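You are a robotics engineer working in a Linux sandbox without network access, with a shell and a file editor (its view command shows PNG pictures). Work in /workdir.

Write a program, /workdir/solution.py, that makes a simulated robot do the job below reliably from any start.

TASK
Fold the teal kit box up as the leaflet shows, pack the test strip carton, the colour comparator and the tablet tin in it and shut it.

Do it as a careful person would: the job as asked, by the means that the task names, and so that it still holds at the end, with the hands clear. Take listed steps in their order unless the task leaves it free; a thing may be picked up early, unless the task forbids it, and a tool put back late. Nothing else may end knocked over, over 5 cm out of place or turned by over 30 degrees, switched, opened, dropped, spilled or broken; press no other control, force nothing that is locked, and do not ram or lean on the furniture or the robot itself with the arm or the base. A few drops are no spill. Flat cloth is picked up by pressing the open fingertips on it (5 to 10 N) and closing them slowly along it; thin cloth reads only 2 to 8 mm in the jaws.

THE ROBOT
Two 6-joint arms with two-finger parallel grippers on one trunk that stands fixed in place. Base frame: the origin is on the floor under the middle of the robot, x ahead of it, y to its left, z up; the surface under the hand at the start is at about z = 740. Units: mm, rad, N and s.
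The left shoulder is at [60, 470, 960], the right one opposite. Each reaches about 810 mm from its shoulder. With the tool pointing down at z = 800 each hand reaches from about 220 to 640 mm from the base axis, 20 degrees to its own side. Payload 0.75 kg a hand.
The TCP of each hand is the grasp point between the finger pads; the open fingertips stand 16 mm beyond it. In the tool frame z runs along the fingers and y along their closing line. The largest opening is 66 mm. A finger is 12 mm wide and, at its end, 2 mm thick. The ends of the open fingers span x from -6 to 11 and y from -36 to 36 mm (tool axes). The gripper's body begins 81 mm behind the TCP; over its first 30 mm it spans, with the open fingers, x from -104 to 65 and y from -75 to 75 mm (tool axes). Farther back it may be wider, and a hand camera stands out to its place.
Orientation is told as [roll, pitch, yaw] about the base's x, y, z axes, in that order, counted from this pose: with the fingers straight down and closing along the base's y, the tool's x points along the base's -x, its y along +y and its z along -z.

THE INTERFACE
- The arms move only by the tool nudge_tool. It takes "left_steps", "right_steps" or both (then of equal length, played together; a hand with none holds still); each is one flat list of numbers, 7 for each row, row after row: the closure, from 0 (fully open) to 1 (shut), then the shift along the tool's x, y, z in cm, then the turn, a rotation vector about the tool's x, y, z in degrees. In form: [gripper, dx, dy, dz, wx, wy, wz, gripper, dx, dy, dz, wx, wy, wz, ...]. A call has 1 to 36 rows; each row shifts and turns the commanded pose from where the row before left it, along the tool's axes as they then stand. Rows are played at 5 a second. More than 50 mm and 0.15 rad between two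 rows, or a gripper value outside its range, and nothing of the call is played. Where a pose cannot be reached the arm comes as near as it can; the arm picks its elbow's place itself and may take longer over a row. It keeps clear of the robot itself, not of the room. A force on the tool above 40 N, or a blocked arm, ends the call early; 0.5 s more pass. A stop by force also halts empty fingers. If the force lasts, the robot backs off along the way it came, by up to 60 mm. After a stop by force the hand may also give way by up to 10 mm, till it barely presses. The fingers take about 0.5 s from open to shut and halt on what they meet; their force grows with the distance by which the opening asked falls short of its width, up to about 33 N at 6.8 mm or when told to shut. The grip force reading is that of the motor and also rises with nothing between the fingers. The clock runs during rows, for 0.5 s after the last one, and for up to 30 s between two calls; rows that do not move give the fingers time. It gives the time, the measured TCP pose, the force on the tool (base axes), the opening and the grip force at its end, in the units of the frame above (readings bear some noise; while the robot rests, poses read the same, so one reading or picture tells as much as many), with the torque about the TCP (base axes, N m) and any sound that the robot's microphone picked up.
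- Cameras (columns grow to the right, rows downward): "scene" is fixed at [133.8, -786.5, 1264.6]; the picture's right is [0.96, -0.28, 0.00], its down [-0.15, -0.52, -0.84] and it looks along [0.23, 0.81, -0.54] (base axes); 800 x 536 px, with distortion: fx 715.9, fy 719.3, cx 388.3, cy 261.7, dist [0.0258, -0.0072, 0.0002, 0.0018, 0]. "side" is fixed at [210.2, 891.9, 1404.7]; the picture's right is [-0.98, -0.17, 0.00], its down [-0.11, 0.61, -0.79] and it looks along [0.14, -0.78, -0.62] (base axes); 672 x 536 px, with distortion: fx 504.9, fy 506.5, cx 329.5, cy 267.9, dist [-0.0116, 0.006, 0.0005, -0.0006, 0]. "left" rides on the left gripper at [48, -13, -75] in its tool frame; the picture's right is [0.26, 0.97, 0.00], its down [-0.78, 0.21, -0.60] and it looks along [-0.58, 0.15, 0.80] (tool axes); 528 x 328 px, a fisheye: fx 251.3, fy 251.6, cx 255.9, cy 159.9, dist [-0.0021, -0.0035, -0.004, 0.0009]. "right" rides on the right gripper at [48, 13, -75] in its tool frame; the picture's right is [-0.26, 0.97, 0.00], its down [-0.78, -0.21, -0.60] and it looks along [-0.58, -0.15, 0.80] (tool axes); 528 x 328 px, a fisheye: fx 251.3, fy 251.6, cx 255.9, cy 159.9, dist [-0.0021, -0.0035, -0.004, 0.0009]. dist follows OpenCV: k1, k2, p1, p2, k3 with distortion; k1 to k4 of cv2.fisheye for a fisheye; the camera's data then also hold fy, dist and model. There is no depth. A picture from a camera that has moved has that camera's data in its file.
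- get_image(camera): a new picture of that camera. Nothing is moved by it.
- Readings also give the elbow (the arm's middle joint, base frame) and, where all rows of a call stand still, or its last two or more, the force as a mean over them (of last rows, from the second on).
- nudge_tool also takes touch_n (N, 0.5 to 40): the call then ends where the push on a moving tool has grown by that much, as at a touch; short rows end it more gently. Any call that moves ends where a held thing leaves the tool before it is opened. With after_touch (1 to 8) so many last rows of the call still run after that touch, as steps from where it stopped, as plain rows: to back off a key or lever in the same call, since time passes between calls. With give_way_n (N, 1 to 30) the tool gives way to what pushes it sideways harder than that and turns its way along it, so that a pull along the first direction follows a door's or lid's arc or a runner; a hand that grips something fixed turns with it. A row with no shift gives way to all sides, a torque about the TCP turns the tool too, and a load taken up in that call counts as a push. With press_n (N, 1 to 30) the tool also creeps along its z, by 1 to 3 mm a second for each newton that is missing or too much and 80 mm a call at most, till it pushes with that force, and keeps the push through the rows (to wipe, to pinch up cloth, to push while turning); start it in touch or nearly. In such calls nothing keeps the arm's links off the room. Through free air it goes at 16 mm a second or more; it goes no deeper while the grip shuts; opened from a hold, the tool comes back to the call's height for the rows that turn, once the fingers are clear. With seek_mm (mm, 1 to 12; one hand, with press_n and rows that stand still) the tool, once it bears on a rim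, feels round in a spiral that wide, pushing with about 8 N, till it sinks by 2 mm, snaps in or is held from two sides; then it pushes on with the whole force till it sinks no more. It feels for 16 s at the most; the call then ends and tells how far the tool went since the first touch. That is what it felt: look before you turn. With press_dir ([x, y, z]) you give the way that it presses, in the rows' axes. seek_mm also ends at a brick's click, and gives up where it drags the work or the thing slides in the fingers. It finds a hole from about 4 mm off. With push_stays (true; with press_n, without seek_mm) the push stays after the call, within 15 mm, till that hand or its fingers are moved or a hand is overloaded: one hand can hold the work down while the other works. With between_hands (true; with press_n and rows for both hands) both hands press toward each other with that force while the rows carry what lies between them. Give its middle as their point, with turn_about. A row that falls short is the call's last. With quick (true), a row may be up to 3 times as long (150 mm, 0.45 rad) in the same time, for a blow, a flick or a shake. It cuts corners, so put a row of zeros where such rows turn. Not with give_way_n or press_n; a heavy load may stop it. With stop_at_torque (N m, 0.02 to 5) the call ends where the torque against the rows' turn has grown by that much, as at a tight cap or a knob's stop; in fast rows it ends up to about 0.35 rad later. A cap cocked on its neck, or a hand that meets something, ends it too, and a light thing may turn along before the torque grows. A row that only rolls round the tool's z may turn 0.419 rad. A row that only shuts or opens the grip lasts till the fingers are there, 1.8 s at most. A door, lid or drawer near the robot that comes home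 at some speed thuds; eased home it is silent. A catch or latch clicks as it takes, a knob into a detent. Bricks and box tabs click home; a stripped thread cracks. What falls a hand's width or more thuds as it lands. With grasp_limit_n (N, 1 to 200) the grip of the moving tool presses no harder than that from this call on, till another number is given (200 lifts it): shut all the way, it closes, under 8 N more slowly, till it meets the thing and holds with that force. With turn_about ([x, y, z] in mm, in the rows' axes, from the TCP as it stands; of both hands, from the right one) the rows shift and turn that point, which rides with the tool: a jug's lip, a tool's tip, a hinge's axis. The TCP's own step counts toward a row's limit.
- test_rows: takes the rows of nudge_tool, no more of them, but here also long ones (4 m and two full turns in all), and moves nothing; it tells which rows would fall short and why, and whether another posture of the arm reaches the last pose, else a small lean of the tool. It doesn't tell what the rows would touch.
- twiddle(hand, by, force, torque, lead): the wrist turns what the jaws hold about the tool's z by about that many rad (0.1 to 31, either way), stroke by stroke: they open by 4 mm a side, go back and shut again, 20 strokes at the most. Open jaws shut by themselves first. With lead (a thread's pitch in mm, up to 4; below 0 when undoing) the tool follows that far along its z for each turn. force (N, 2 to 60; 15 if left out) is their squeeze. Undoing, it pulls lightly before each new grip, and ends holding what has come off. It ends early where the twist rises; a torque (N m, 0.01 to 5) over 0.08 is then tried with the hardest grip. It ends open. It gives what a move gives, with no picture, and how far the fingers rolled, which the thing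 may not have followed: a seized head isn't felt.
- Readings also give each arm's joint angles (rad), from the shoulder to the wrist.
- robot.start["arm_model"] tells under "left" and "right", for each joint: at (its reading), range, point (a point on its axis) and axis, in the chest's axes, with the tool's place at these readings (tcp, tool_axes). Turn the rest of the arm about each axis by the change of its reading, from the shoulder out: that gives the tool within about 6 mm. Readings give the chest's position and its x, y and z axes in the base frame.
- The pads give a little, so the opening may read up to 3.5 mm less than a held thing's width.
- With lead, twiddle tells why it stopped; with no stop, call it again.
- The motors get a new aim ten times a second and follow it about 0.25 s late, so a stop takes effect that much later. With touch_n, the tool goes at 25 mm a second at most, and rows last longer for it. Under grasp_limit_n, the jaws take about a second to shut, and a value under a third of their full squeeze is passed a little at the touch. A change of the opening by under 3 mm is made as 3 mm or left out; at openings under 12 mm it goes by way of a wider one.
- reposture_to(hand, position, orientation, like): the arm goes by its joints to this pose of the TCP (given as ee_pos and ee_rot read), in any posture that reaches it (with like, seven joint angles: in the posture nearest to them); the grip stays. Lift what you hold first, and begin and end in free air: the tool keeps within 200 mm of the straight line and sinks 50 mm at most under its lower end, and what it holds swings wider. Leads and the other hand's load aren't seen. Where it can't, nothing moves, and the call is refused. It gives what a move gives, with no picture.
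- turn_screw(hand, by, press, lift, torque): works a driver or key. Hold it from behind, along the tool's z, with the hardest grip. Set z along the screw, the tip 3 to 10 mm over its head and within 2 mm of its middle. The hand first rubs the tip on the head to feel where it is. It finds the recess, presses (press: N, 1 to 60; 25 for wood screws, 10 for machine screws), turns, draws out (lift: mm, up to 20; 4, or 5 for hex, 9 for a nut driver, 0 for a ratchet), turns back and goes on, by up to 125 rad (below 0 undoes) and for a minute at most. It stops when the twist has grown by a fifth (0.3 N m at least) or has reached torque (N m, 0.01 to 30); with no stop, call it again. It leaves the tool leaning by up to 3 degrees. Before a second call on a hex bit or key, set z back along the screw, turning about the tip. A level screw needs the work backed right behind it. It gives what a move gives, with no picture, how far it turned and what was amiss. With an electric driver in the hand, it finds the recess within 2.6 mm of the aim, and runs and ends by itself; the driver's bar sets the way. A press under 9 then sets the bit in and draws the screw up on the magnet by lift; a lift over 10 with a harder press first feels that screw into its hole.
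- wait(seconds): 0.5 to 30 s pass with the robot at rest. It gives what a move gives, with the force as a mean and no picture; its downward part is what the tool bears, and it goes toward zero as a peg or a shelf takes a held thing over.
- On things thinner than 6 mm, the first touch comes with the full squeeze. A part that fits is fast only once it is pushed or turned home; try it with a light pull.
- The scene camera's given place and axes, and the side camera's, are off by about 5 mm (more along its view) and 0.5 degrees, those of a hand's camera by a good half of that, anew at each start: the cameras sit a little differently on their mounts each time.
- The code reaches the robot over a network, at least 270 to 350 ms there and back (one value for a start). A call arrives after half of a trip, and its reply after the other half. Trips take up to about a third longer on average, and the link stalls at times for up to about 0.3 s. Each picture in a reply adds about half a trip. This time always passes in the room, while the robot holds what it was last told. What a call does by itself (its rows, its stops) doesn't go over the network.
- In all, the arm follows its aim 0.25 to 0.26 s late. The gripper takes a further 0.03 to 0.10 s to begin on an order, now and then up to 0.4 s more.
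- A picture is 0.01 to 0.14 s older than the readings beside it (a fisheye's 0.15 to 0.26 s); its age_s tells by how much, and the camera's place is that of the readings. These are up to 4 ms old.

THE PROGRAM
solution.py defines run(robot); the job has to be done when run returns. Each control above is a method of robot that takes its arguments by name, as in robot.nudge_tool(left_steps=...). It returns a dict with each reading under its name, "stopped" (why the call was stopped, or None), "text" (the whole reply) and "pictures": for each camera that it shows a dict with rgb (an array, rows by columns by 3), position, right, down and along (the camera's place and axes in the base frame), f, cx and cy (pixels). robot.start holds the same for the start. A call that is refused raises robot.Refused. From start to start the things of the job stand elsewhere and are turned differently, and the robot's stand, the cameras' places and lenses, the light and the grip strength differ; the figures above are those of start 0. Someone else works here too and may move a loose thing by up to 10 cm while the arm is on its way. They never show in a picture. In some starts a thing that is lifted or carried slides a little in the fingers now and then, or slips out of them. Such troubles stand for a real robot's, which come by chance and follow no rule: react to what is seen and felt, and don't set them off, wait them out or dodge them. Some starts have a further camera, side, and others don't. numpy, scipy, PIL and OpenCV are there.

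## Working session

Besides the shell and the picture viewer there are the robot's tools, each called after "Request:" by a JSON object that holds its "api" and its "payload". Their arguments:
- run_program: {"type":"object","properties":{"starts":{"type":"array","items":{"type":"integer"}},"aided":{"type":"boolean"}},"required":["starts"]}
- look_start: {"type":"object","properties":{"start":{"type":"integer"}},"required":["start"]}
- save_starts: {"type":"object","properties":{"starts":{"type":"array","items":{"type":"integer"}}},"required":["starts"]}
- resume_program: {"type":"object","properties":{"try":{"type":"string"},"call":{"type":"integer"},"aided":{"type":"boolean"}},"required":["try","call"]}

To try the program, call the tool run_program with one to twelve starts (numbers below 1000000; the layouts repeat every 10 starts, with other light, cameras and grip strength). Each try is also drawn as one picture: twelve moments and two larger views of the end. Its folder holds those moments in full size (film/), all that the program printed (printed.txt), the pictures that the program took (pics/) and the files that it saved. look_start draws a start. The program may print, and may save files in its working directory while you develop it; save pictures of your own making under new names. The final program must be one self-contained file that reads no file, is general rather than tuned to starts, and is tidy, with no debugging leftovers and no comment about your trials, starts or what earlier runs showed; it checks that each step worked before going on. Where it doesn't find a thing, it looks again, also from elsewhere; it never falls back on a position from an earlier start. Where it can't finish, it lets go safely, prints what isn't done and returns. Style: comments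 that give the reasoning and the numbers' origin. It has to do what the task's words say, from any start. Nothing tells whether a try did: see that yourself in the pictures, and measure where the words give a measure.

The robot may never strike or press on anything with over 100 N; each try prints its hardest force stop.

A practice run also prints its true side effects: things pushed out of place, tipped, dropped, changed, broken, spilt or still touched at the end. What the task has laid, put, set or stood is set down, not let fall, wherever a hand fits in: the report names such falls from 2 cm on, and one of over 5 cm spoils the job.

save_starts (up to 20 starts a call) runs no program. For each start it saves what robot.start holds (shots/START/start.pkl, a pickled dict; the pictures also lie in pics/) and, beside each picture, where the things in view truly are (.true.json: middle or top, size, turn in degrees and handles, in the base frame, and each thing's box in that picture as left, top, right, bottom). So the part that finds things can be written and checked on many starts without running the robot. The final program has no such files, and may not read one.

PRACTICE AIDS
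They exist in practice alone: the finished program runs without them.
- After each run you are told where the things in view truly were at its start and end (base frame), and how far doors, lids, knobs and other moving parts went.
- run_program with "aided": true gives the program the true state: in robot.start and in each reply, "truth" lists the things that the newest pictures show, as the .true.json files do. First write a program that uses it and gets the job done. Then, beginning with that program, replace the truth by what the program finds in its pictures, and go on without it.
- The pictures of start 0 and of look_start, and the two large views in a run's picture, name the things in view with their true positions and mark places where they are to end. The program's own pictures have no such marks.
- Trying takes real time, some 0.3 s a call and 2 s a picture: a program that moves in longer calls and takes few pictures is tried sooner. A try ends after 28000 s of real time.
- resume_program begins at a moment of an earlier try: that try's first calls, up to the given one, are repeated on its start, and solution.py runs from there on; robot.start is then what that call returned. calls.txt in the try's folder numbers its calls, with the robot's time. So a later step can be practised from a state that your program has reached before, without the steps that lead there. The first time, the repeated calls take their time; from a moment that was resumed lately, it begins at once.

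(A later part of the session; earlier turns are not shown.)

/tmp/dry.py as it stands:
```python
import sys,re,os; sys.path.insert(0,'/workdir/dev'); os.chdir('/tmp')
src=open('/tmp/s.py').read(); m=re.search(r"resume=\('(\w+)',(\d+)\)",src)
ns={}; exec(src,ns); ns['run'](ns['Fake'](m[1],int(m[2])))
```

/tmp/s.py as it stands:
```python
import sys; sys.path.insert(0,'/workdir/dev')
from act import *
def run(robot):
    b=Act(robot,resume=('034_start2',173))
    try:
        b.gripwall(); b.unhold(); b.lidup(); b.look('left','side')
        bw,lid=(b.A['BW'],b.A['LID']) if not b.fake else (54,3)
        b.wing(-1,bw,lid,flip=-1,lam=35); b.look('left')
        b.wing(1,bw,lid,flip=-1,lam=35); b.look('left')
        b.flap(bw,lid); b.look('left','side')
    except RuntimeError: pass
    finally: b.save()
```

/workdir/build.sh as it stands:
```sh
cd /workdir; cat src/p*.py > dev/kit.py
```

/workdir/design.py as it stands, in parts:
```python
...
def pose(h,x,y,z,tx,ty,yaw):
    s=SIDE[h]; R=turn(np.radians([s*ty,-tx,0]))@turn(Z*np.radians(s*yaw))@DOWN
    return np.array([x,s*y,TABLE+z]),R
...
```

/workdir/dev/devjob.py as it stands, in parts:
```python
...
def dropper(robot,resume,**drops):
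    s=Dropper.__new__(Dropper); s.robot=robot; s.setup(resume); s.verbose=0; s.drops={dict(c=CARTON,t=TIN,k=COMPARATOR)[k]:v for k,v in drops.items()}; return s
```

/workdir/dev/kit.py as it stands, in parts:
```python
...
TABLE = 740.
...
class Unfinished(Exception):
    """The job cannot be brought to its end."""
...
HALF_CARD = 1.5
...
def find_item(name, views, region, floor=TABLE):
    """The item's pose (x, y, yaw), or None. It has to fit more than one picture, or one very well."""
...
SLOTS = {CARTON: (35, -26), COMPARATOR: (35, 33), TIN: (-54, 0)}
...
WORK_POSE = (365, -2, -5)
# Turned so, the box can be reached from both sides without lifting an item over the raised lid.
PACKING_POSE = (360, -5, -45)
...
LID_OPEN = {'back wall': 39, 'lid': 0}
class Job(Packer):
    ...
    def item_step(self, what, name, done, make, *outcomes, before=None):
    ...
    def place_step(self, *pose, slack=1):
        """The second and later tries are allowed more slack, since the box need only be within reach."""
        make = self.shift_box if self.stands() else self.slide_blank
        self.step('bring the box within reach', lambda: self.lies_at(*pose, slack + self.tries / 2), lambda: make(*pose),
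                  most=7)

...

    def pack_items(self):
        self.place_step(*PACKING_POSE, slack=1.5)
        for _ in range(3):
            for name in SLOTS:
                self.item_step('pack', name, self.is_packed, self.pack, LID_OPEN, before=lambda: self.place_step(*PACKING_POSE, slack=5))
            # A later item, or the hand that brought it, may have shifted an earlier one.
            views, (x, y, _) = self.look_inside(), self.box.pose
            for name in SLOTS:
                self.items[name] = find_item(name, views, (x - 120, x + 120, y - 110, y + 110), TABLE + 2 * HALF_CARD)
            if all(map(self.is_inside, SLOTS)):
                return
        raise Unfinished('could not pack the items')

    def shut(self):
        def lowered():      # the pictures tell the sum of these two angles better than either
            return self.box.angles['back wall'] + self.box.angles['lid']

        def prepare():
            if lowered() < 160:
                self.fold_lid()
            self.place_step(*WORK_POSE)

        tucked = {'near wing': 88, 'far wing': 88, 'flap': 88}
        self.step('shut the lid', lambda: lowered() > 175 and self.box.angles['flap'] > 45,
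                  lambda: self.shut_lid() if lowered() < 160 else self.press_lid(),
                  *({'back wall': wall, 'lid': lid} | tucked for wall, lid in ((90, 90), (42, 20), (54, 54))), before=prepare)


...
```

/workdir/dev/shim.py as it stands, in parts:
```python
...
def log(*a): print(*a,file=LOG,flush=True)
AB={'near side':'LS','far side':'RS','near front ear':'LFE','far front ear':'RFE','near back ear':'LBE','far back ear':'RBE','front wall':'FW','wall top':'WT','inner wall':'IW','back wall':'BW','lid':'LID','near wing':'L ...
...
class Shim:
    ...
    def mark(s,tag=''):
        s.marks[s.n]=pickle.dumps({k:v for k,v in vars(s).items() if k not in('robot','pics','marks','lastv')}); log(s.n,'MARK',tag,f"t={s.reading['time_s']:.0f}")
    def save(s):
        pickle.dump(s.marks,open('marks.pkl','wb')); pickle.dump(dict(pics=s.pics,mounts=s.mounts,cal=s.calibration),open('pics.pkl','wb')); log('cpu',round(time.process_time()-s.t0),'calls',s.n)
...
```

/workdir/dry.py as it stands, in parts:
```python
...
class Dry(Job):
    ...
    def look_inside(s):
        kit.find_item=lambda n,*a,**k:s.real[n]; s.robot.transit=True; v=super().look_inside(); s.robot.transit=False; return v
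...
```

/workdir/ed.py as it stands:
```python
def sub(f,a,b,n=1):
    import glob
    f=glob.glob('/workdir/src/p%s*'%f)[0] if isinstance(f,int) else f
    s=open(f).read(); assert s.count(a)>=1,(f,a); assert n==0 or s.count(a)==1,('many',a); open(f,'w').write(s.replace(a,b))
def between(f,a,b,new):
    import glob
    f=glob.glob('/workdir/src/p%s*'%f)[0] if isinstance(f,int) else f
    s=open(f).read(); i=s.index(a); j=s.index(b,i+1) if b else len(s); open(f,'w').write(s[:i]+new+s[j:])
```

```bash
cd /workdir; sed -n 211,410p src/p5*.py; cat dev/stub_all.py; cat solution.py; ls dev; cat s.py l.sh
```

```text
        """Pinches the strip across the wall top and creases that, or the inner wall's crease would take all the bend."""
        self.hold_behind_front()
        wall, bend = self.box.angles['front wall'], self.bend()
        astride = self.strip_aim(wall, bend, 0, 58, 30)
        self.reach_for('right', astride, -astride.axes[:, 2], far=110, near=20)
        self.move({'right': astride}, 5, trim=True)
        self.pinch('right', astride.but(width=0))
        # The front wall goes down again meanwhile, so that the hand does not lean into the other one.
        self.move({'right': [self.strip_aim(wall + (6 - wall) * u, bend + (119 - bend) * u, 0, 57.5)
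                             for u in np.linspace(0, 1, 9)[1:]]}, 10)
        self.wait(8)
        self.creased = True
        loose = self.strip_aim(25, 72, 0, 57, 30)
        self.move({'right': [self.strip_aim(16, 90, 0, 57), loose.but(width=0), loose, loose, loose.but(back=80, step=20)]}, 8)

    def roll_strip(self):
        """One finger raises the front wall from outside; closing, the other draws the inner wall in."""
        self.hold_behind_front()

        def at(y, z, width, tilt=0, finger=-1):
            return Aim(self.box.at(0, y, z), self.box.tool([0, sin(tilt), -cos(tilt)], Y), width, finger=finger)

        def on_wall(angle, height, width, tilt):
            point = self.box.folded({'front wall': angle}).on('front wall', 0, -BASE_Y - height, -HALF_CARD)
            return at(0, 0, width, tilt).but(point - self.box.at(0, 0, 0))

        start = max(45, self.box.angles['front wall'] + 5)
        self.move({'right': [at(-150, 125, OPEN, 10).but(swing=True), at(-190, 110, OPEN, 25), at(-185, 60, OPEN, 25),
                             at(-165, 18, OPEN, 35).but(step=15)]}, trim=True)
        for path in ([at(-150, 6, OPEN, 35), at(-126, 6, OPEN, 35), on_wall(start - 5, 44, OPEN, 35), on_wall(start, 44, OPEN, 35)],
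                     [on_wall(max(start, 60), 44, OPEN, 40), on_wall(75, 44, OPEN, 50)],
                     [on_wall(82, 44, OPEN, 58)],       # tilted so far, the upper finger clears the strip's end
                     [on_wall(80, 25, OPEN, 58)]):
            self.move({'right': path}, 6, trim=True)
        self.move({'right': [on_wall(82, 18, 62, 48), on_wall(84, 18, 52, 35), on_wall(86, 18, 43, 20), on_wall(88, 18, 34, 8),
                             on_wall(89, 17, 24, 0), on_wall(90, 16, 16, 0)]}, 4)
        shut = at(-77, 16, 0, finger=0)
        for _ in range(5):
            self.move({'right': [shut] * 4}, 4)
            self.wait(6)
            if self.width('right') < 11:
                break
            # The inner wall has stuck half way. Its crease gives with time, and a lower grip has more leverage.
            self.move({'right': [at(-71, 22, 30, finger=0)] * 2}, 6, trim=True)
            self.move({'right': at(-70, 15, 30, finger=0)}, 4)
        self.ease_tabs_in()

    def ease_tabs_in(self):
        """A hard grip flattens the double wall, so that its tabs pass their slots. Easing it lets them in."""
        shut = self.front_wall_aim(self.box).but(Z * -2)
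        for push, grip in enumerate((200, 14, 10, 8, 6, 5, 4, 3), 15):
            self.move({'right': [shut.but(force=-push * Z)] * 4}, 4, grasp_limit_n=grip)
        loose = shut.but(width=36)
        self.move({'right': [shut, loose, loose, loose.but(Z * 80, step=30)]}, 6, grasp_limit_n=200)

    def press_tabs(self):
        """A push on the wall top drives the tabs home, each with a click; one on its inner edge levels it."""
        for y in (-75, -71):
            top = Aim(self.box.at(0, y, 57), self.box.tool(-Z, -X), 50)
            self.reach_for('right', top, far=60, near=10)
            self.move({'right': [top, top.but(force=-21 * Z)]}, 4)
            self.wait(8)
            self.move({'right': [top, top.but(Z * 10), top.but(Z * 60, step=30)]}, 4)
        self.pressed = True
        if self.clicks < 2:
            self.hold_front_wall()
            del self.holding['right']
            self.ease_tabs_in()

    # From here on the box is held by its double front wall.

    def front_wall_aim(self, box, tilt=0):
        """The grip on the front wall, with the box tipped forward about its front edge."""
        tip = turn(X * np.radians(tilt))
        point, axes = box.at(*(tip @ [0, 5, 18] - Y * 83)), box.axes @ tip @ DOWN
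        return Aim(point, upright('right', point, axes) @ axes, 0)

    def hold_front_wall(self):
        grip = self.front_wall_aim(self.box)
        self.reach_for('right', grip.but(width=36), near=4)
        self.move({'right': [grip.but(width=36), grip, grip, grip]}, 6)
        self.holding['right'] = grip
        if not 6 < self.width('right') < 12:
            raise Setback('the front wall is not between the fingers')

    def shift_box(self, x, y, yaw):
        self.hold_front_wall()
        self.holding['right'] = self.front_wall_aim(Box([x, y, np.radians(yaw)]))
        self.move(self.holding, 8)

    def raise_back_wall(self):
        """Tipping the box lifts the flap off the table; the left hand's finger goes under it and swings the lid up."""
        self.hold_front_wall()

        def at(y, z, lean):
            return Aim(self.box.at(0, y, z), self.box.tool([0, -sin(lean), -cos(lean)], Y), OPEN, finger=1)

        def under(angle):
            return at(BASE_Y + 228 * cos(angle) + HALF_CARD * sin(angle), HALF_CARD + 228 * sin(angle) - HALF_CARD * cos(angle),
                      np.interp(angle, [25, 90], [45, 10]))

        self.move({'left': at(355, 90, 45).but(swing=True)})
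        self.move({'right': self.front_wall_aim(self.box, 7)}, 3)
        self.move({'left': at(355, 22, 45)}, 15, trim=True)
        self.move({'left': [at(345, 15, 45), at(312, 15, 45), under(10)]}, 10)
        self.holding['right'].force = -4 * Z
        self.move({'left': under(18), **self.holding}, 6)
        self.move({'left': [under(a) for a in np.linspace(18, 97, 9)[1:]]}, 15)
        self.wait(8)
        self.move({'left': [*(under(a) for a in np.linspace(97, 50, 5)[1:]), under(50).but(back=60)]}, 20)

    def pinch_and_fold(self, at, start, top, rest):
        """The left hand takes a panel between its fingers, holds it at the top angle and lets it come back."""
        self.hold_front_wall()
        path = [at(a) for a in (*np.linspace(start, top, 15), *np.linspace(top, rest, 6))]
        # Of the two ways round, the one that keeps the last joint farther from its stop.
        path = min(path, [aim.flipped() for aim in path], key=lambda aims: max(abs(aim.joints('left')[5]) for aim in aims))
        self.reach_for('left', path[0].but(width=60), -path[0].axes[:, 2], near=40)
        self.move({'left': [path[0].but(width=width) for width in (60, 30)]}, 10)
        self.pinch('left', path[0])
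        self.move({'left': path[1:15]}, 15)
        self.wait(8)
        loose = path[-1].but(width=26)
        self.move({'left': [*path[16:], loose, loose, loose.but(back=80, step=30)]}, 15)

    def fold_wing(self, name):
        """The fingers come along the wing's crease and take only its far corner, so that they fit between it and the lid.

        A wing that rests at less than 82 degrees lands on the side wall when the lid is shut.
        """
        sx = -1 if name == 'near wing' else 1

        def at(angle):
            box = self.box.folded({name: angle})
            axes = box.turns[INDEX[name]] @ tool_axes([-sx * sin(5), -cos(5), 0], -Z)
            return Aim(box.on(name, sx * (WING_X + 39), 256), axes, 0)

        self.pinch_and_fold(at, self.box.angles[name], 158, 90)

    def fold_flap(self, name):
        def at(angle):
            box = self.box.folded({name: angle})
            return Aim(box.on(name, 0, FLAP_Y + 7), box.turns[INDEX[name]] @ tool_axes(-Y, -Z), 0)

        self.pinch_and_fold(at, self.box.angles[name], 112, 68)

    def shut_lid(self):
        """The left hand swings the lid over from behind; the right tucks the flap in and presses the lid home."""
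        def from_behind(wall, lid, radius, pitch, width=0):
            point = self.box.folded({'back wall': wall, 'lid': lid}).on('lid', 0, LID_Y + radius, -HALF_CARD)
            axes = self.box.tool([0, -cos(pitch), -sin(pitch)], [0, sin(pitch), -cos(pitch)])
            return Aim(point, axes, width, finger=-1)

        def astride(lid, flap, on_lid, on_flap):
            """One fingertip on the lid and one on the flap, so far from the crease between them."""
            box = self.box.folded({'back wall': 90, 'lid': lid, 'flap': flap})
            upper, lower = box.on('lid', 0, FLAP_Y - on_lid, -HALF_CARD), box.on('flap', 0, FLAP_Y + on_flap, -HALF_CARD)
            axes = tool_axes(np.cross(upper - lower, self.box.axes[:, 0]), upper - lower)
            return Aim(upper, axes, np.linalg.norm(upper - lower), finger=1)

        ahead = -self.box.axes[:, 1]
        on_wall = Aim(self.box.at(0, -76, 60), self.box.tool([0, 1, -1.1], X), 50)
        self.reach_for('right', on_wall, far=50, near=12)
        self.holding['right'] = on_wall.but(force=-14 * Z)
        self.move({'right': [on_wall, self.holding['right']]}, 4)

        wall, lid = self.box.angles['back wall'], self.box.angles['lid']
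        under = from_behind(wall - 10, lid, 125, max(20, lid + 8))
        self.move({'left': [from_behind(0, 0, 0, 45).but(swing=True, tip=self.box.at(0, 340, 230)),
                            under.but(tip=self.box.at(0, 340, under.tip[2] - TABLE + 10))]}, trim=True)
        self.move({'left': under}, 15, trim=True)
        self.move({'left': [from_behind(a, lid, 125, max(20, lid + 8)) for a in np.linspace(wall, 90, 5)]}, 15, trim=True)
        self.move({'left': [from_behind(90, max(lid, 15), 120, 26), from_behind(90, max(lid, 30), 120, 32),
                            from_behind(90, max(lid, 32), 118, 42, OPEN)]}, 8, trim=True)
        # The upper finger slides down the lid, until the lower one can back up the back wall.
        self.move({'left': [from_behind(90, 42, 85, 52, OPEN), from_behind(90, 52, 47, 60, OPEN)]}, 8, trim=True)
        stop = from_behind(90, 54, 46, 35, OPEN)
        self.move({'left': stop}, 8, trim=True)

        self.holding = {'left': stop}
        waiting = astride(54, 55, 25, 32)
        self.move({'right': [on_wall, on_wall.but(Z * 5), on_wall.but(Z * 35 + ahead * 60, step=20)]}, 6)
        self.move({'right': [on_wall.but(Z * 105 + ahead * 80), waiting.but(back=60, swing=True), waiting.but(back=15)]}, trim=True)
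        # The flap's tip meets the front wall with the lid at 72 degrees. By then it has to point inward.
        for lid, flap, on_lid, on_flap in ((56, 60, 25, 32), (58, 80, 24, 28), (60, 100, 23, 26), (62, 118, 22, 24),
                                           (68, 118, 22, 24), (74, 118, 22, 23), (79, 112, 22, 20)):
            push = ahead * np.interp(flap, [60, 118], [0, 4])
            self.move({'right': astride(lid, flap, on_lid, on_flap), 'left': stop.but(force=push)}, 6, trim=True)
        self.press_lid()
        self.move({'left': [stop.but(back=80), stop.but(Z * 80, back=80)]})

    def press_lid(self):
        """One fingertip comes down on the wall top, and keeps the other from pushing the lid below it."""
        flush = Aim(self.box.at(0, -68, 56), self.box.tool([0, .05, -1], Y), 18)
        if not self.holding:
            self.move({'right': flush.but(Z * 90, swing=True)})
        self.move({'right': flush.but(Z * 27), **self.holding}, 6, trim=True)
        self.move({'right': [flush, flush.but(force=-10 * Z)]}, 4)
        self.wait(8)
        self.holding = {'right': flush}
import sys; sys.path.insert(0,'/workdir/dev')
from devjob import *
def run(robot): go(robot,verbose=0)
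import sys; sys.path.insert(0,'/workdir/dev')
from devjob import *
def run(robot):
    s=dropper(robot,('054_start11',421),c=[-48],k=[52]); s.tries=0
    try: s.pack_items(); s.mark(); s.shut()
    except (Setback,Unfinished) as e: log(e)
    finally: s.save()
__pycache__
act.py
bot0.py
bot1.py
devjob.py
kin.py
kit.py
mot.py
shim.py
stub_all.py
stub_last.py
vis.py
"""condensed logs: python3 s.py [run number] """
import sys,glob,re
R=sorted(glob.glob('/workdir/runs/*')); n=int(sys.argv[1]) if len(sys.argv)>1 else int(R[-1].split('/')[-1][:3])
for r in sorted(glob.glob(f'/workdir/runs/{n:03d}_*')):
    out=[]; g=[0,0]
    for l in open(r+'/log.txt'):
        l=re.sub(r'\s+',' ',l).strip().replace("'",'')
        if 'MARK' in l or 'click, click' in l or 'left the tool' in l and 'LET' not in l: continue
        if ' survey ' in l and 'err' in l:
            e=[abs(int(x)) for x in re.search(r'err (\S+)',l)[1].split(',')]; A=re.findall(r'(\w+)=(-?\d+)/(-?\d+)',l)
            if max(e[:2])<4 and e[2]<2 and all(abs(int(a)-int(b))<7 or k in('WT','IW') or (k=='FL' and (int(b)<0 or int(b)>80)) for k,a,b in A):
                t=' '.join(f'{k}{b}' for k,a,b in A if k not in('LID',) and not k.endswith('E')); out+=[t]*bool(t); continue
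        if ' close ' in l or ' search ' in l:
            if 'None' not in l and all(abs(int(a)-g[0])<5 and abs(int(b)-g[1])<5 and abs(int(c))<5 for a,b,c in re.findall(r'(-?\d+),(-?\d+),(-?\d+)',l)): continue
        if 'gauge' in l: g=[float(x) for x in re.search(r'gauge \[(.*?)\]',l)[1].split()]
        if 'THERE' in l: out.append(l.split('THERE ')[1]); continue
        out.append('\n  '+l[:170]+'\n ' if not l.startswith(('cal','cpu','END')) else l[:170])
    print('==',r.split('/')[-1],' | '.join(out).replace('\n  | \n','\n').replace('| \n','\n'))
    p=[l for l in open(r+'/printed.txt').read().split('\n') if l.strip()]
    if p: print('PRINTED',*p[-4:],sep='\n')
# ./l.sh [count of last runs] [width]
for r in $(ls /workdir/runs|tail -${1:-1}); do echo "== $r"; cat /workdir/runs/$r/log.txt | cut -c1-${2:-260} | sed "s/  */ /g; s/\[ /[/g; s/ \]/]/g; s/np.float64//g; s/'//g" | uniq; grep -v '^$' /workdir/runs/$r/printed.txt | tail -4; done
```

```bash
cd /workdir; cat dev/devjob.py; cat ed.py; cat dry.py | head -80; cat off.py
```

```text
from shim import *
class Dev(Shim,Job):
    cheat=False; gauge=np.zeros(3); stop_after=None; tries=0
    def calibrate(s):
        v=super().calibrate()
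        if s.tpose() is not None: s.gauge=s.box.pose-s.tpose()
        log('cal box',I(s.box.pose*[1,1,57.3]),'gauge',s.gauge*[1,1,57.3],'edge',s.table_edge,'agree',round(min(agreement([w],s.box) for w in v),2)); return v
    def survey(s,*outs):
        old=s.box; expected={k:0 for o in outs for k in o}
        try: super().survey(*outs)
        except Unfinished:
            log('SURVEY LOST')
            if not s.cheat: raise
            s.box=Box(old.pose+99,old.angles)
        if s.tpose() is None: log(s.n,'survey',I(s.box.pose*[1,1,57.3]),{AB[k]:round(s.box.angles[k]) for k in dict(expected)}); return
        e=(s.box.pose-s.tpose()-s.gauge)*[1,1,57.3]; bad={k:a-s.A[k] for k,a in s.box.angles.items() if k in s.A and abs(a-s.A[k])>8}
        log(s.n,'survey',I(s.box.pose*[1,1,57.3]),'err',I(e),' '.join(f'{AB[k]}={s.box.angles[k]:.0f}/{s.A.get(k,-99):.0f}' for k in s.box.angles if k in dict(expected) or k in bad))
        if s.cheat:
            if np.abs(e).max()>5: s.box=Box(s.tpose()+s.gauge,s.box.angles); log('  CHEAT pose')
            if bad: s.box=s.box.folded({k:s.A[k] for k in bad}); log('  CHEAT',[AB[k] for k in bad])
    def let_go(s):
        log(s.n,'LET GO',repr(sys.exc_info()[1])[:110]); super().let_go()
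    def ierr(s,n,p):
        if p is None: return None
        if n not in s.T: return I(p*[1,1,57.3])
        return I(np.r_[p[:2]-s.T[n]['centre'][:2],wrap(np.degrees(p[2])-s.T[n]['yaw'],180)*(n!=TIN)])
    def search_items(s,names):
        super().search_items(names); log(s.n,'search',[(n[-6:],s.ierr(n,s.items[n])) for n in names])
    def close_look(s,hand,name,pose,grip):
        p=super().close_look(hand,name,pose,grip); log(s.n,'close',name[-6:],s.ierr(name,p)); return p
    def step(s,what,done,make,*a,**k):
        c=[0]
        def m(): c[0]+=1; make()
        super().step(what,done,m,*a,**k)
        if c[0]>1+('lock' in what or 'within' in what): log('  RETRIED',what,c[0])
    def trim(s,*hands):
        for h in hands:
            a=s.arms[h]; miss=np.linalg.norm(a.reached(s.reading)-fingertips(h,a.q)[0])
            if miss>15:
                f=sys._getframe(1)
                while f.f_code.co_name in('move','reach_for'): f=f.f_back
                log(s.n,'MISS',h,round(miss),f.f_code.co_name,f.f_lineno)
        super().trim(*hands)
    def check_unmoved(s):
        n=len(s.pics); s.lastv=None
        try: super().check_unmoved()
        finally:
            if s.lastv is not None:
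                a=agreement([s.lastv],s.box)
                if a<.6: log(s.n,'UNMOVED?',round(a,2))
                else: del s.pics[n:]
            s.lastv=None
STAGES='calibrate clear_table fold_sides fold_ears fold_front fold_lid pack_items shut'.split()
def new(robot,resume=None):
    if not resume: return Dev(robot).setup()
    s=Dev.__new__(Dev); s.robot=robot; return s.setup(resume)
def go(robot,first='calibrate',last='shut',resume=None,**kw):
    s=new(robot,resume); vars(s).update(kw)
    try:
        for name in STAGES[STAGES.index(first):STAGES.index(last)+1]:
            getattr(s,name)(); s.mark(name)
    except (Setback,Unfinished,robot.Refused) as e: log('FAILED',repr(e)); s.let_go()
    finally:
        log('END',' '.join(f'{AB[k]}={a:.0f}' for k,a in s.A.items()),'clicks',s.clicks); s.save()
    return s
class Dropper(Dev):
    """opens the fingers on the way, to stand in for a slip"""
    drops={}
    def move(s,paths,*a,**k):
        f=sys._getframe(1)
        if f.f_code.co_name=='move_item' and s.carrying and s.drops.get(f.f_locals['name']):
            h=s.carrying; yy=s.drops[f.f_locals['name']].pop(0); P=paths[h]; i=int(np.argmin([abs((s.box.axes.T@(p.tip-s.box.origin))[1]-yy) for p in P]))
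            super().move({h:[*P[:i+1],P[i].but(width=66),P[i].but(width=66)]},*a,grasp_limit_n=200); s.wait(1.5); s.view(h); s.view('scene'); s.changes()
            t=s.T[f.f_locals['name']]; log(s.n,'DROP at',I(s.box.axes.T@(P[i].tip-s.box.origin)),'lies',I(s.box.axes.T@(t['centre']-s.box.origin)),'yaw',round(t['yaw']),'tilt',t['tilt']); raise Setback('dropped')
        return super().move(paths,*a,**k)
def dropper(robot,resume,**drops):
    s=Dropper.__new__(Dropper); s.robot=robot; s.setup(resume); s.verbose=0; s.drops={dict(c=CARTON,t=TIN,k=COMPARATOR)[k]:v for k,v in drops.items()}; return s
def sub(f,a,b,n=1):
    import glob
    f=glob.glob('/workdir/src/p%s*'%f)[0] if isinstance(f,int) else f
    s=open(f).read(); assert s.count(a)>=1,(f,a); assert n==0 or s.count(a)==1,('many',a); open(f,'w').write(s.replace(a,b))
def between(f,a,b,new):
    import glob
    f=glob.glob('/workdir/src/p%s*'%f)[0] if isinstance(f,int) else f
    s=open(f).read(); i=s.index(a); j=s.index(b,i+1) if b else len(s); open(f,'w').write(s[:i]+new+s[j:])
import sys,os; sys.path.insert(0,'/workdir/dev'); sys.path.insert(0,'/workdir'); os.chdir('/tmp')
from shim import *
import util, collections
class Dry(Job):
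    def view(s,c): return None
    def overview(s): s.robot.transit=True; v=super().overview(); s.robot.transit=False; return v
    def calibrate(s):
        t=s.T['teal kit box']; s.box=Box([*t['centre'][:2],np.radians(t['yaw'])]); s.table_edge=s.edge; s.overview()
        s.real={n:np.array([*s.T[n]['centre'][:2],np.radians(s.T[n]['yaw'])]) for n in SIZE}
    def survey(s,*o): s.box=s.box.folded(o[0] if o else {}); s.overview()
    def check_unmoved(s): pass
    def trim(s,*h): pass
    clicks=property(lambda s:2,lambda s,v:None)
    def shift_box(s,x,y,yaw): super().shift_box(x,y,yaw); s.box=Box([x,y,np.radians(yaw)],s.box.angles)
    def search_items(s,names):
        for y in (280,410,540): s.look_from({h:s.perch(h,400,y*sd) for h,sd in SIDE.items()})
        s.items.update({n:s.real[n] for n in names})
    def close_look(s,hand,name,pose,grip):
        kit.find_item=lambda *a,**k:pose
        s.real[name]=pose; return super().close_look(hand,name,pose,grip)
    def has_grip(s,n): return True
    def look_inside(s):
        kit.find_item=lambda n,*a,**k:s.real[n]; s.robot.transit=True; v=super().look_inside(); s.robot.transit=False; return v
    def width(s,h): return 2 if sys._getframe(1).f_code.co_name=='pinch' else 8.5 if s.reading[h+'_grip_width']<1 and sys._getframe(1).f_code.co_name!='release' else s.reading[h+'_grip_width']
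    def slide_blank(s,x,y,yaw): super().slide_blank(x,y,yaw); s.box=Box([x,y,np.radians(yaw)],s.box.angles)
    def move(s,paths,*a,**k):
        p=list(paths.values())[0]; p=p if isinstance(p,list) else [p]
        if sys._getframe(1).f_code.co_name in('reach_for',) and p[0].swing:
            s.robot.transit=True; super().move(paths); s.robot.transit=False; return
        super().move(paths,*a,**k)
kit.likeness=lambda *a:1
seen=collections.defaultdict(list)
for st in map(int,sys.argv[1:]):
    f=Fake(util.load(st)); j=Dry(f); f.job=j; j.T=util.truth(st); j.edge=240
    for stage in (j.calibrate,j.clear_table,j.fold_sides,j.fold_ears,j.fold_front,j.fold_lid,j.pack_items,j.shut): stage()
    for w in dict.fromkeys(f.warn): seen[w].append(st)
for w,l in seen.items(): print(w,l)
import sys,os,glob,pickle; sys.path.insert(0,'/workdir/dev'); sys.path.insert(0,'/workdir'); os.chdir('/tmp')
from shim import *
from util import sheet
os.chdir('/workdir')
def runs(n): return sorted(glob.glob(f'/workdir/runs/{n:03d}_*'))
def pics(run):
    d=pickle.load(open((runs(run)[0] if isinstance(run,int) else run)+'/pics.pkl','rb'))
    for p in d['pics']: p['view']=lambda p=p:View(p['camera'],p['picture'],d['mounts'],d['cal']); p['cal']=d['cal']
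    return d['pics']
def bgr(v): return np.ascontiguousarray(v.picture['rgb'][:,:,::-1])
def draw(v,box,k=1):
    im=cv2.resize(bgr(v),None,fx=k,fy=k,interpolation=cv2.INTER_CUBIC); _,_,px,nr=expected_edges(v,box); o=find_edges(v,px,nr,3)
    for p,f in zip(px,o): cv2.circle(im,tuple(int(x) for x in (p+.5)*k),1,(0,0,255) if np.isnan(f) else (0,255,255),-1)
    return im
```

View /workdir/start0/pics/000_scene.png

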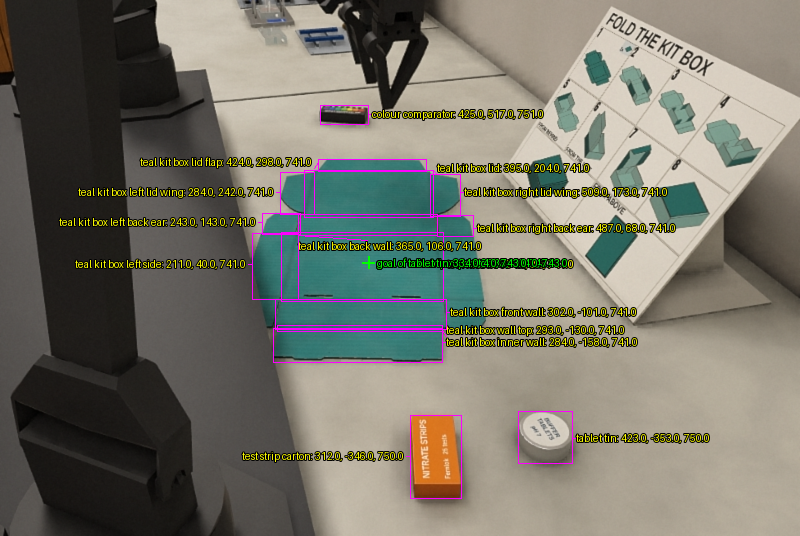

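```bash
cd /workdir; python3 - <<'E'
from ed import *
between(7,"    def pack_items(self):","    def shut(self):",'''    def pack_items(self):
        def beyond_lid(name):
            return self.items[name] is not None and self.items[name][1] > self.box.pose[1] + 170

        def turn_box(name):
            if beyond_lid(name):
                self.place_step(*PACKING_POSE, slack=2)

        for _ in range(3):
            for name in sorted(SLOTS, key=beyond_lid):
                self.item_step('pack', name, self.is_packed, self.pack, LID_OPEN, before=lambda: turn_box(name))
            # A later item, or the hand that brought it, may have shifted an earlier one.
            views, (x, y, _) = self.look_inside(), self.box.pose
            for name in SLOTS:
                self.items[name] = find_item(name, views, (x - 120, x + 120, y - 110, y + 110), TABLE + 2 * HALF_CARD)
            if all(map(self.is_inside, SLOTS)):
                return
        raise Unfinished('could not pack the items')

''')
sub(7,"# Turned so, the box can be reached from both sides without lifting an item over the raised lid.","# Turned so, the box takes an item from the lid's side without its being lifted over the raised lid.")
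E
sh build.sh; python3 dry.py 0 3 8; cat > solution.py <<'E'
import sys; sys.path.insert(0,'/workdir/dev')
from devjob import *
def run(robot):
    s=dropper(robot,('054_start11',421)); s.tries=0
    try: s.pack_items(); s.mark(); s.shut()
    except (Setback,Unfinished) as e: log(e)
    finally: log('END',' '.join(f'{AB[k]}={a:.0f}' for k,a in s.A.items())); s.save()
E
sed -n 1,200p dev/shim.py | cut -c1-200 | head -120
```

```text
release:932 r table=1.78 [0, 3, 8]
prise:977 lr gap=16.71 [0, 3, 8]
prise:978 r gap=12.58 [0, 3, 8]
release:932 l table=5.27 [0, 3, 8]
fold_ear:1033 r body=4.99 [0, 3, 8]
release:932 l table=4.71 [0, 3, 8]
release:932 l table=3.39 [0, 3, 8]
reach_for:902 l card=13.86 [0, 3, 8]
pick_up:1395 l easel=-25.70 [8]
pick_up:1399 l easel=-45.44 [8]
pick_up:1401 l easel=-13.89 [8]
move_item:1368 l easel=-6.15 [8]
"""dev only: logging, records, checkpoints"""
import pickle, os, sys, time, zlib
import kit
from kit import *
from scipy.spatial import cKDTree
np.set_printoptions(precision=1,suppress=True,linewidth=200)
LOG=open('log.txt','w')
def log(*a): print(*a,file=LOG,flush=True)
AB={'near side':'LS','far side':'RS','near front ear':'LFE','far front ear':'RFE','near back ear':'LBE','far back ear':'RBE','front wall':'FW','wall top':'WT','inner wall':'IW','back wall':'BW','lid':
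TN={'left side':'near side','right side':'far side','left front ear':'near front ear','right front ear':'far front ear','left back ear':'near back ear','right back ear':'far back ear','left lid wing':
def _box(x,y,z,n=4): return np.array([[a,b,c] for a in np.linspace(*x,n) for b in np.linspace(*y,n) for c in np.linspace(*z,n)])
def cloud(h,q,w):
    p,R=forward(h,q); wr=p-R[:,2]*200; el=shoulder(h)+turn(-SIDE[h]*q[0]*Z)@turn((q[1]+CRANK)*Y)@Z*UPPER_ARM; P=[]
    for sg in (-1,1):
        for z in np.linspace(16,-45,9):
            u=(16-z)/61; P+=[[x,sg*(w/2+y),z] for x in (-6-18*u,0,6+22*u) for y in (0,2+20*u)]
        P+=list(_box((-20,20),(sg*w/2,sg*(w/2+40)),(-60,-81),3))
    P=np.r_[P,_box((-22,30),(-68,68),(-81,-111),6),_box((-25,30),(-30,30),(-111,-200),5),_box((-106,-55),(-22,22),(-100,-140)),_box((40,64),(-13*SIDE[h]-11,-13*SIDE[h]+11),(-68,-92),3)]
    P=P@R.T+p; d=unit(el-wr); a=unit(np.cross(d,Z)); b=np.cross(d,a)
    return np.r_[P,[wr+d*t+28*(a*np.cos(f)+b*np.sin(f)) for t in np.arange(-20,300,20) for f in np.arange(8)*np.pi/4]]
I=lambda v:','.join(str(int(round(x))) for x in v)
class Shim:
    verbose=True; check=False; sliding=False
    def setup(s,resume=None):
        s.n=0; s.T={}; s.A={}; s.shown={}; s.pics=[]; s.marks={}; s.t0=time.process_time()
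        if resume:
            run,n=resume; st=pickle.loads(pickle.load(open(f'/workdir/runs/{run}/marks.pkl','rb'))[n]); vars(s).update(st); s.pics=[]; s.marks={}
        s.truth(s.robot.start); return s
    def truth(s,r):
        for t in r.get('truth',[]):
            k=t['name'].replace('teal kit box ',''); k=TN.get(k,k); o=s.T.get(k); s.T[k]=t
            if o and k in('teal kit box',*SIZE):
                d=np.subtract(t['centre'],o['centre']); busy=s.holding or s.carrying or min(fingertips(h,a.q)[0][2] for h,a in s.arms.items())<775
                if np.linalg.norm(d)>12 and not busy and s.n-o.get('n',0)<3 and not(k=='teal kit box' and s.sliding): log(s.n,'  MOVED',k,I(d),'to',I(t['centre']),round(t['yaw']))
            t['n']=s.n
            if k in AB: s.A[k]=t['now']
    def tpose(s):
        t=s.T.get('teal kit box'); return None if t is None else np.array([*t['centre'][:2],np.radians(t['yaw'])])
    def changes(s):
        out=[]
        for k,v in s.A.items():
            if abs(v-s.shown.get(k,0))>=2: s.shown[k]=v; out.append(f'{AB[k]}={v:.0f}')
        for k in ('teal kit box',CARTON,TIN,COMPARATOR):
            if k in s.T:
                t=s.T[k]; b=np.array([*t['centre'],t['yaw'],t['tilt']])
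                if np.abs(b-s.shown.get(k,0)).max()>2.5: s.shown[k]=b; out.append(f"{k.split()[-1][:4]}=[{I(b)}]")
        return ' '.join(out)
    def call(s,control,**a):
        r=super().call(control,**a); s.n+=1; s.truth(r)
        if r.get('stopped'): log(s.n,'  STOP',r['stopped'][:100])
        for k in r:
            if k=='heard' or 'out of reach' in k: log(s.n,'  NOTE',k,str(r[k])[:100])
        return r
    def view(s,camera):
        v=super().view(camera); s.pics.append(dict(n=s.n,camera=camera,picture=v.picture,A=dict(s.A),T=dict(s.T),cal=s.calibration.copy(),box=s.box and (s.box.pose,s.box.angles))); v.n=s.n; s.lastv=v;
    def move(s,paths,*a,**k):
        f=sys._getframe(1); tag=f'{f.f_code.co_name}:{f.f_lineno}'; s.trace={h:[] for h in SIDE}
        try: super().move(paths,*a,**k)
        finally:
            h=next((h for h in paths if h not in s.holding),list(paths)[0]); c=s.changes()
            if s.box and s.verbose and (c or s.verbose>1):
                arm=s.arms[h]; B=s.box.axes; p=fingertips(h,arm.read_joints(s.reading)+arm.offsets)[0]; aim=paths[h][-1] if isinstance(paths[h],list) else paths[h]
                log(s.n,tag,f"{h[0]} p={I(B.T@(p-s.box.origin))} e={I(B.T@(p-aim.tip))} w={s.width(h):.0f}",c)
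    def mark(s,tag=''):
        s.marks[s.n]=pickle.dumps({k:v for k,v in vars(s).items() if k not in('robot','pics','marks','lastv')}); log(s.n,'MARK',tag,f"t={s.reading['time_s']:.0f}")
    def save(s):
        pickle.dump(s.marks,open('marks.pkl','wb')); pickle.dump(dict(pics=s.pics,mounts=s.mounts,cal=s.calibration),open('pics.pkl','wb')); log('cpu',round(time.process_time()-s.t0),'calls',s.n)
class Fake:
    """stands in for the robot: the arms go where they are told; reports clearances"""
    def __init__(s,start):
        s.start=start; s.r={k:v for k,v in start.items() if k!='pictures'}; s.r['stopped']=None; s.warn=[]
        s.pose={h:(np.array(start[h+'_ee_pos'],float),Rotation.from_euler('xyz',start[h+'_ee_rot']).as_matrix()@DOWN) for h in SIDE}; s.w={h:66 for h in SIDE}; s.job=None; s.q={}
    def wait(s,**k): return s.r
    def nudge_tool(s,**k):
        rows={h:np.reshape(k[h+'_steps'],(-1,7)) for h in SIDE if h+'_steps' in k}; W=dict(reach=0,gap=999,j5=9,lim=9,body=999,table=999,easel=999,card=999,jump=0)
        for i in range(len(next(iter(rows.values())))):
            for h,r in rows.items():
                p,R=s.pose[h]; p,R=s.pose[h]=(p+R@r[i,1:4]*10,R@turn(np.radians(r[i,4:]))); s.w[h]=66*(1-r[i,0]); q=inverse(h,p,R)
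                W['jump']=max(W['jump'],np.abs(q-s.q.get(h,q)).max()); s.q[h]=q
                W['reach']=max(W['reach'],np.linalg.norm(p-R[:,2]*200-shoulder(h))); W['j5']=min(W['j5'],q[4]); W['lim']=min(W['lim'],(q-LOWEST).min(),(HIGHEST-q).min())
            C={h:cloud(h,inverse(h,*s.pose[h]),s.w[h]) for h in SIDE}; W['gap']=min(W['gap'],cKDTree(C['left']).query(C['right'])[0].min())
            for h in rows:
                c=C[h]; W['body']=min(W['body'],np.hypot(np.maximum(c[:,0]-180,0),np.maximum(c[:,2]-835,0)).min())
                if not s.job.arms[h].force.any(): W['table']=min(W['table'],c[162:,2].min()-740)
                m=(np.abs(c[:,1]-100)<350)&(c[:,2]<1010)
                if m.any(): W['easel']=min(W['easel'],(595+.6*(c[m,2]-740)-c[m,0]).min())
                if s.job.box is not None and s.transit:
                    P=s.job.box.place(EDGE_POINTS[:,0].astype(int),EDGE_POINTS[:,2:5]); W['card']=min(W['card'],cKDTree(P).query(c)[0].min())
        for h in rows:
            p,R=s.pose[h]; s.r=dict(s.r); s.r[h+'_ee_pos']=p; s.r[h+'_ee_rot']=Rotation.from_matrix(R@DOWN).as_euler('xyz'); s.r[h+'_grip_width']=s.w[h]
        bad=' '.join(f'{k}={W[k]:.2f}' for k,b in (('reach',W['reach']>598),('gap',W['gap']<20),('j5',W['j5']<.2),('lim',W['lim']<.03),('body',W['body']<12),('table',W['table']<15),('easel',W['easel']
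        if bad:
            f=sys._getframe(1)
            while f.f_code.co_name in('call','move','look_from'): f=f.f_back
            s.warn.append(f'{f.f_code.co_name}:{f.f_lineno} {"".join(h[0] for h in rows)} {bad}')
        return s.r
    transit=False
```

Request:
{"api": "resume_program", "payload": {"try": "054_start11", "call": 421, "aided": true}}

```text
start 11: the program ran to its end; ended at 1538 s after 148 calls; force stops 0; side effects: none; picture: runs/065_start11/film.png
truly, at the start (base frame, mm): teal kit box middle [410.0, -64.0, 741.0], turned 30.0 degrees; test strip carton middle [358.0, -438.0, 750.0], turned 83.0 degrees; teal kit box inside top [409.0, -62.0, 743.0], turned 30.0 degrees; colour comparator middle [447.0, 292.0, 751.0], turned -91.0 degrees; tablet tin middle [485.0, -324.0, 750.0], turned 111.0 degrees; teal kit box back wall middle [355.0, 30.0, 741.0], turned to -0.0 degrees (shut 90.0, open 0.0); teal kit box lid middle [303.0, 119.0, 741.0], turned to -0.0 degrees (shut 90.0, open 0.0); teal kit box right back ear middle [466.0, 94.0, 741.0], turned to 0.0 degrees (shut 90.0, open 0.0); teal kit box right lid wing middle [402.0, 181.0, 741.0], turned to 0.0 degrees (shut 90.0, open 0.0); teal kit box left back ear middle [245.0, -36.0, 741.0], turned to 0.0 degrees (shut 90.0, open 0.0); teal kit box left front ear middle [354.0, -221.0, 741.0], turned to -0.0 degrees (shut 90.0, open 0.0); teal kit box left lid wing middle [200.0, 62.0, 741.0], turned to 0.0 degrees (shut 90.0, open 0.0); teal kit box inner wall middle [495.0, -208.0, 741.0], turned to -0.0 degrees (shut 90.0, open 0.0); teal kit box lid flap middle [253.0, 203.0, 741.0], turned to 0.0 degrees (shut 90.0, open 0.0); teal kit box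 right side middle [520.0, 1.0, 741.0], turned to 0.0 degrees (shut 90.0, open 0.0); teal kit box wall top middle [480.0, -183.0, 741.0], turned to -0.0 degrees (shut 90.0, open 0.0)
truly, at the end (base frame, mm): teal kit box middle [370.0, 2.0, 741.0], turned -7.0 degrees; test strip carton middle [401.0, -26.0, 753.0], turned -9.0 degrees; teal kit box inside top [370.0, 4.0, 743.0], turned -7.0 degrees; colour comparator middle [409.0, 31.0, 754.0], turned -7.0 degrees; tablet tin middle [318.0, 12.0, 753.0], turned 109.0 degrees; teal kit box wall top middle [361.0, -76.0, 794.0], turned to 91.2 degrees (shut 90.0, open 0.0); teal kit box lid flap middle [362.0, -68.0, 773.0], turned to 86.6 degrees (shut 90.0, open 0.0); teal kit box back wall middle [380.0, 84.0, 768.0], turned to 87.6 degrees (shut 90.0, open 0.0); teal kit box front wall middle [360.0, -79.0, 768.0], turned to 89.5 degrees (shut 90.0, open 0.0); teal kit box inner wall middle [361.0, -72.0, 768.0], turned to 89.1 degrees (shut 90.0, open 0.0); teal kit box left back ear middle [308.0, 89.0, 768.0], turned to 89.4 degrees (shut 90.0, open 0.0); teal kit box lid middle [371.0, 9.0, 795.0], turned to 92.0 degrees (shut 90.0, open 0.0); teal kit box right back ear middle [452.0, 71.0, 768.0], turned to 89.4 degrees (shut 90.0, open 0.0); teal kit box left lid wing middle [274.0, 18.0, 775.0], turned to 87.9 degrees (shut 90.0, open 0.0); teal kit box right lid wing middle [468.0, -6.0, 775.0], turned to 87.9 degrees (shut 90.0, open 0.0); teal kit box right side middle [471.0, -10.0, 768.0], turned to 89.3 degrees (shut 90.0, open 0.0)
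truly, parts that move: teal kit box back wall turns from 90 (shut) to 0 (open) degrees: -0 at the start, -0 to 90.5 on the way, 87.6 at the end; teal kit box lid turns from 90 (shut) to 0 (open) degrees: -0 at the start, -0.8 to 92 on the way, 92 at the end; teal kit box right back ear turns from 90 (shut) to 0 (open) degrees: 0 at the start, 0 to 90.1 on the way, 89.4 at the end; teal kit box right lid wing turns from 90 (shut) to 0 (open) degrees: 0 at the start, 0 to 87.9 on the way, 87.9 at the end; teal kit box left back ear turns from 90 (shut) to 0 (open) degrees: 0 at the start, 0 to 90 on the way, 89.4 at the end; teal kit box left front ear turns from 90 (shut) to 0 (open) degrees: -0 at the start, -0 to 89.6 on the way, 89.6 at the end; teal kit box left lid wing turns from 90 (shut) to 0 (open) degrees: 0 at the start, 0 to 87.9 on the way, 87.9 at the end; teal kit box inner wall turns from 90 (shut) to 0 (open) degrees: -0 at the start, -0 to 90.3 on the way, 89.1 at the end
```

```bash
cd /workdir; ./l.sh 1 200; sed -i "s/s=dropper(robot,('054_start11',421))/s=dropper(robot,('054_start11',421),c=[-40],t=[-125],k=[52])/" solution.py; cat solution.py
```

```text
== 065_start11
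426 close carton -4,-2,-1
440 close carton -2,-1,1
448 survey 381,9,-5 err 0,0,0 BW=34/35 LID=0/-1
453 close et tin -4,-2,0
466 close et tin -3,-2,0
474 survey 382,9,-5 err 0,0,0 BW=34/35 LID=0/-1
489 survey 365,-5,-44 err 0,0,-1 
494 close arator -4,-2,0
508 close arator -4,-3,1
516 survey 365,-6,-44 err 0,-1,-1 BW=34/35 LID=-0/-1
522 MARK t=1423
536 survey 367,1,-6 err 0,-1,-1 
557 STOP stopped in row 8 (right hand): the held thing left the tool; the commanded pose is now the measured 
569 survey 368,0,-7 err 1,0,0 BW=90/88 LID=88/92 LW=76/88 RW=106/88 FL=71/87
END BW=88 LID=92 RBE=89 RW=88 LBE=89 LFE=90 LW=88 IW=89 FL=87 RS=89 WT=91 FW=90 LS=89 RFE=90
cpu 29 calls 569
import sys; sys.path.insert(0,'/workdir/dev')
from devjob import *
def run(robot):
    s=dropper(robot,('054_start11',421),c=[-40],t=[-125],k=[52]); s.tries=0
    try: s.pack_items(); s.mark(); s.shut()
    except (Setback,Unfinished) as e: log(e)
    finally: log('END',' '.join(f'{AB[k]}={a:.0f}' for k,a in s.A.items())); s.save()
```

Request:
{"api": "resume_program", "payload": {"try": "054_start11", "call": 421, "aided": true}}

```text
start 11: the program ran to its end; ended at 1945 s after 381 calls; force stops 0; side effects: kit strips was dropped, not set down; kit tablets was dropped, not set down; test strip carton was let fall 7 cm into its place; tablet tin was let fall 7 cm into its place; picture: runs/066_start11/film.png
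truly, at the start (base frame, mm): teal kit box middle [410.0, -64.0, 741.0], turned 30.0 degrees; test strip carton middle [358.0, -438.0, 750.0], turned 83.0 degrees; teal kit box inside top [409.0, -62.0, 743.0], turned 30.0 degrees; colour comparator middle [447.0, 292.0, 751.0], turned -91.0 degrees; tablet tin middle [485.0, -324.0, 750.0], turned 111.0 degrees; teal kit box back wall middle [355.0, 30.0, 741.0], turned to -0.0 degrees (shut 90.0, open 0.0); teal kit box lid middle [303.0, 119.0, 741.0], turned to -0.0 degrees (shut 90.0, open 0.0); teal kit box right back ear middle [466.0, 94.0, 741.0], turned to 0.0 degrees (shut 90.0, open 0.0); teal kit box right lid wing middle [402.0, 181.0, 741.0], turned to 0.0 degrees (shut 90.0, open 0.0); teal kit box left back ear middle [245.0, -36.0, 741.0], turned to 0.0 degrees (shut 90.0, open 0.0); teal kit box left front ear middle [354.0, -221.0, 741.0], turned to -0.0 degrees (shut 90.0, open 0.0); teal kit box left lid wing middle [200.0, 62.0, 741.0], turned to 0.0 degrees (shut 90.0, open 0.0); teal kit box inner wall middle [495.0, -208.0, 741.0], turned to -0.0 degrees (shut 90.0, open 0.0); teal kit box lid flap middle [253.0, 203.0, 741.0], turned to 0.0 degrees (shut 90.0, open 0.0); teal kit box right side middle [520.0, 1.0, 741.0], turned to 0.0 degrees (shut 90.0, open 0.0); teal kit box wall top middle [480.0, -183.0, 741.0], turned to -0.0 degrees (shut 90.0, open 0.0)
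truly, at the end (base frame, mm): teal kit box middle [380.0, 31.0, 741.0], turned -7.0 degrees; test strip carton middle [416.0, -11.0, 753.0], turned 0.0 degrees; teal kit box inside top [380.0, 33.0, 743.0], turned -7.0 degrees; colour comparator middle [455.0, 451.0, 751.0], turned 0.0 degrees; tablet tin middle [371.0, -87.0, 750.0], turned 111.0 degrees; teal kit box lid flap middle [409.0, 277.0, 881.0], turned to 63.7 degrees (shut 90.0, open 0.0); teal kit box lid middle [402.0, 217.0, 816.0], turned to -1.0 degrees (shut 90.0, open 0.0); teal kit box left lid wing middle [304.0, 220.0, 835.0], turned to 86.8 degrees (shut 90.0, open 0.0); teal kit box right lid wing middle [499.0, 197.0, 835.0], turned to 85.8 degrees (shut 90.0, open 0.0); teal kit box wall top middle [370.0, -47.0, 795.0], turned to 89.8 degrees (shut 90.0, open 0.0); teal kit box back wall middle [392.0, 134.0, 757.0], turned to 35.7 degrees (shut 90.0, open 0.0); teal kit box front wall middle [370.0, -50.0, 768.0], turned to 89.5 degrees (shut 90.0, open 0.0); teal kit box inner wall middle [371.0, -43.0, 768.0], turned to 89.4 degrees (shut 90.0, open 0.0); teal kit box left back ear middle [317.0, 119.0, 768.0], turned to 86.2 degrees (shut 90.0, open 0.0); teal kit box right back ear middle [461.0, 101.0, 768.0], turned to 88.2 degrees (shut 90.0, open 0.0); teal kit box right side middle [481.0, 19.0, 768.0], turned to 89.2 degrees (shut 90.0, open 0.0)
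truly, parts that move: teal kit box back wall turns from 90 (shut) to 0 (open) degrees: -0 at the start, -0 to 35.7 on the way, 35.7 at the end; teal kit box lid turns from 90 (shut) to 0 (open) degrees: -0 at the start, -1 to -0 on the way, -1 at the end; teal kit box right back ear turns from 90 (shut) to 0 (open) degrees: 0 at the start, 0 to 88.2 on the way, 88.2 at the end; teal kit box right lid wing turns from 90 (shut) to 0 (open) degrees: 0 at the start, 0 to 85.8 on the way, 85.8 at the end; teal kit box left back ear turns from 90 (shut) to 0 (open) degrees: 0 at the start, 0 to 86.2 on the way, 86.2 at the end; teal kit box left front ear turns from 90 (shut) to 0 (open) degrees: -0 at the start, -0 to 89.6 on the way, 89.6 at the end; teal kit box left lid wing turns from 90 (shut) to 0 (open) degrees: 0 at the start, 0 to 86.8 on the way, 86.8 at the end; teal kit box inner wall turns from 90 (shut) to 0 (open) degrees: -0 at the start, -0 to 89.4 on the way, 89.4 at the end
```

```bash
cd /workdir; ./l.sh 1 200
```

```text
== 066_start11
426 close carton -4,-2,-1
435 DROP at 34,-45,82 lies 46,-40,13 yaw 5 tilt 0
435 LET GO Setback(dropped)
443 survey 379,8,-5 err 1,0,-1 BW=34/34 LID=1/-0
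471 search [(carton, 2,-3,0)]
476 close carton -2,-1,1
482 close carton -1,-2,0
490 survey 379,14,-6 err 0,-1,-1 BW=34/35 LID=0/-1
495 close carton -2,-2,0
501 close carton -1,-2,0
509 survey 379,21,-6 err 0,-1,0 BW=35/35 LID=-0/-1
514 close carton -1,-2,1
520 close carton -1,-2,1
528 survey 377,29,-7 err 0,0,0 BW=35/36 LID=-0/-1
535 survey 377,29,-7 err 0,0,0 BW=35/36 LID=-0/-1
 RETRIED pack the test strip carton 5
540 close et tin -4,-4,0
548 DROP at 1,-121,81 lies 7,-116,10 yaw 111 tilt 0
548 LET GO Setback(dropped)
556 survey 377,29,-7 err 0,-1,0 BW=35/36 LID=-0/-1
584 search [(et tin, -3,-3,0)]
589 close et tin None
589 LET GO Setback(the tablet tin is no longer where it was)
597 survey 377,29,-7 err 0,0,0 BW=35/36 LID=-0/-1
625 search [(et tin, -2,-3,0)]
630 close et tin None
630 LET GO Setback(the tablet tin is no longer where it was)
638 survey 377,29,-7 err 0,0,0 BW=35/36 LID=-0/-1
666 search [(et tin, -2,-3,0)]
671 close et tin None
671 LET GO Setback(the tablet tin is no longer where it was)
679 survey 377,29,-7 err 0,0,0 BW=35/36 LID=-0/-1
707 search [(et tin, -2,-4,0)]
712 close et tin None
712 LET GO Setback(the tablet tin is no longer where it was)
720 survey 377,29,-7 err 0,0,0 BW=35/36 LID=-0/-1
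748 search [(et tin, -4,-3,0)]
753 close et tin None
753 LET GO Setback(the tablet tin is no longer where it was)
761 survey 377,29,-7 err 0,0,0 BW=35/36 LID=-0/-1
789 search [(et tin, -2,-3,0)]
794 close et tin None
794 LET GO Setback(the tablet tin is no longer where it was)
802 survey 377,29,-7 err 0,0,0 BW=35/36 LID=-0/-1
could not pack the tablet tin
END BW=36 LID=-1 RBE=88 RW=86 LBE=86 LFE=90 LW=87 IW=89 FL=64 RS=89 WT=90 FW=90 LS=89 RFE=90
cpu 74 calls 802
```

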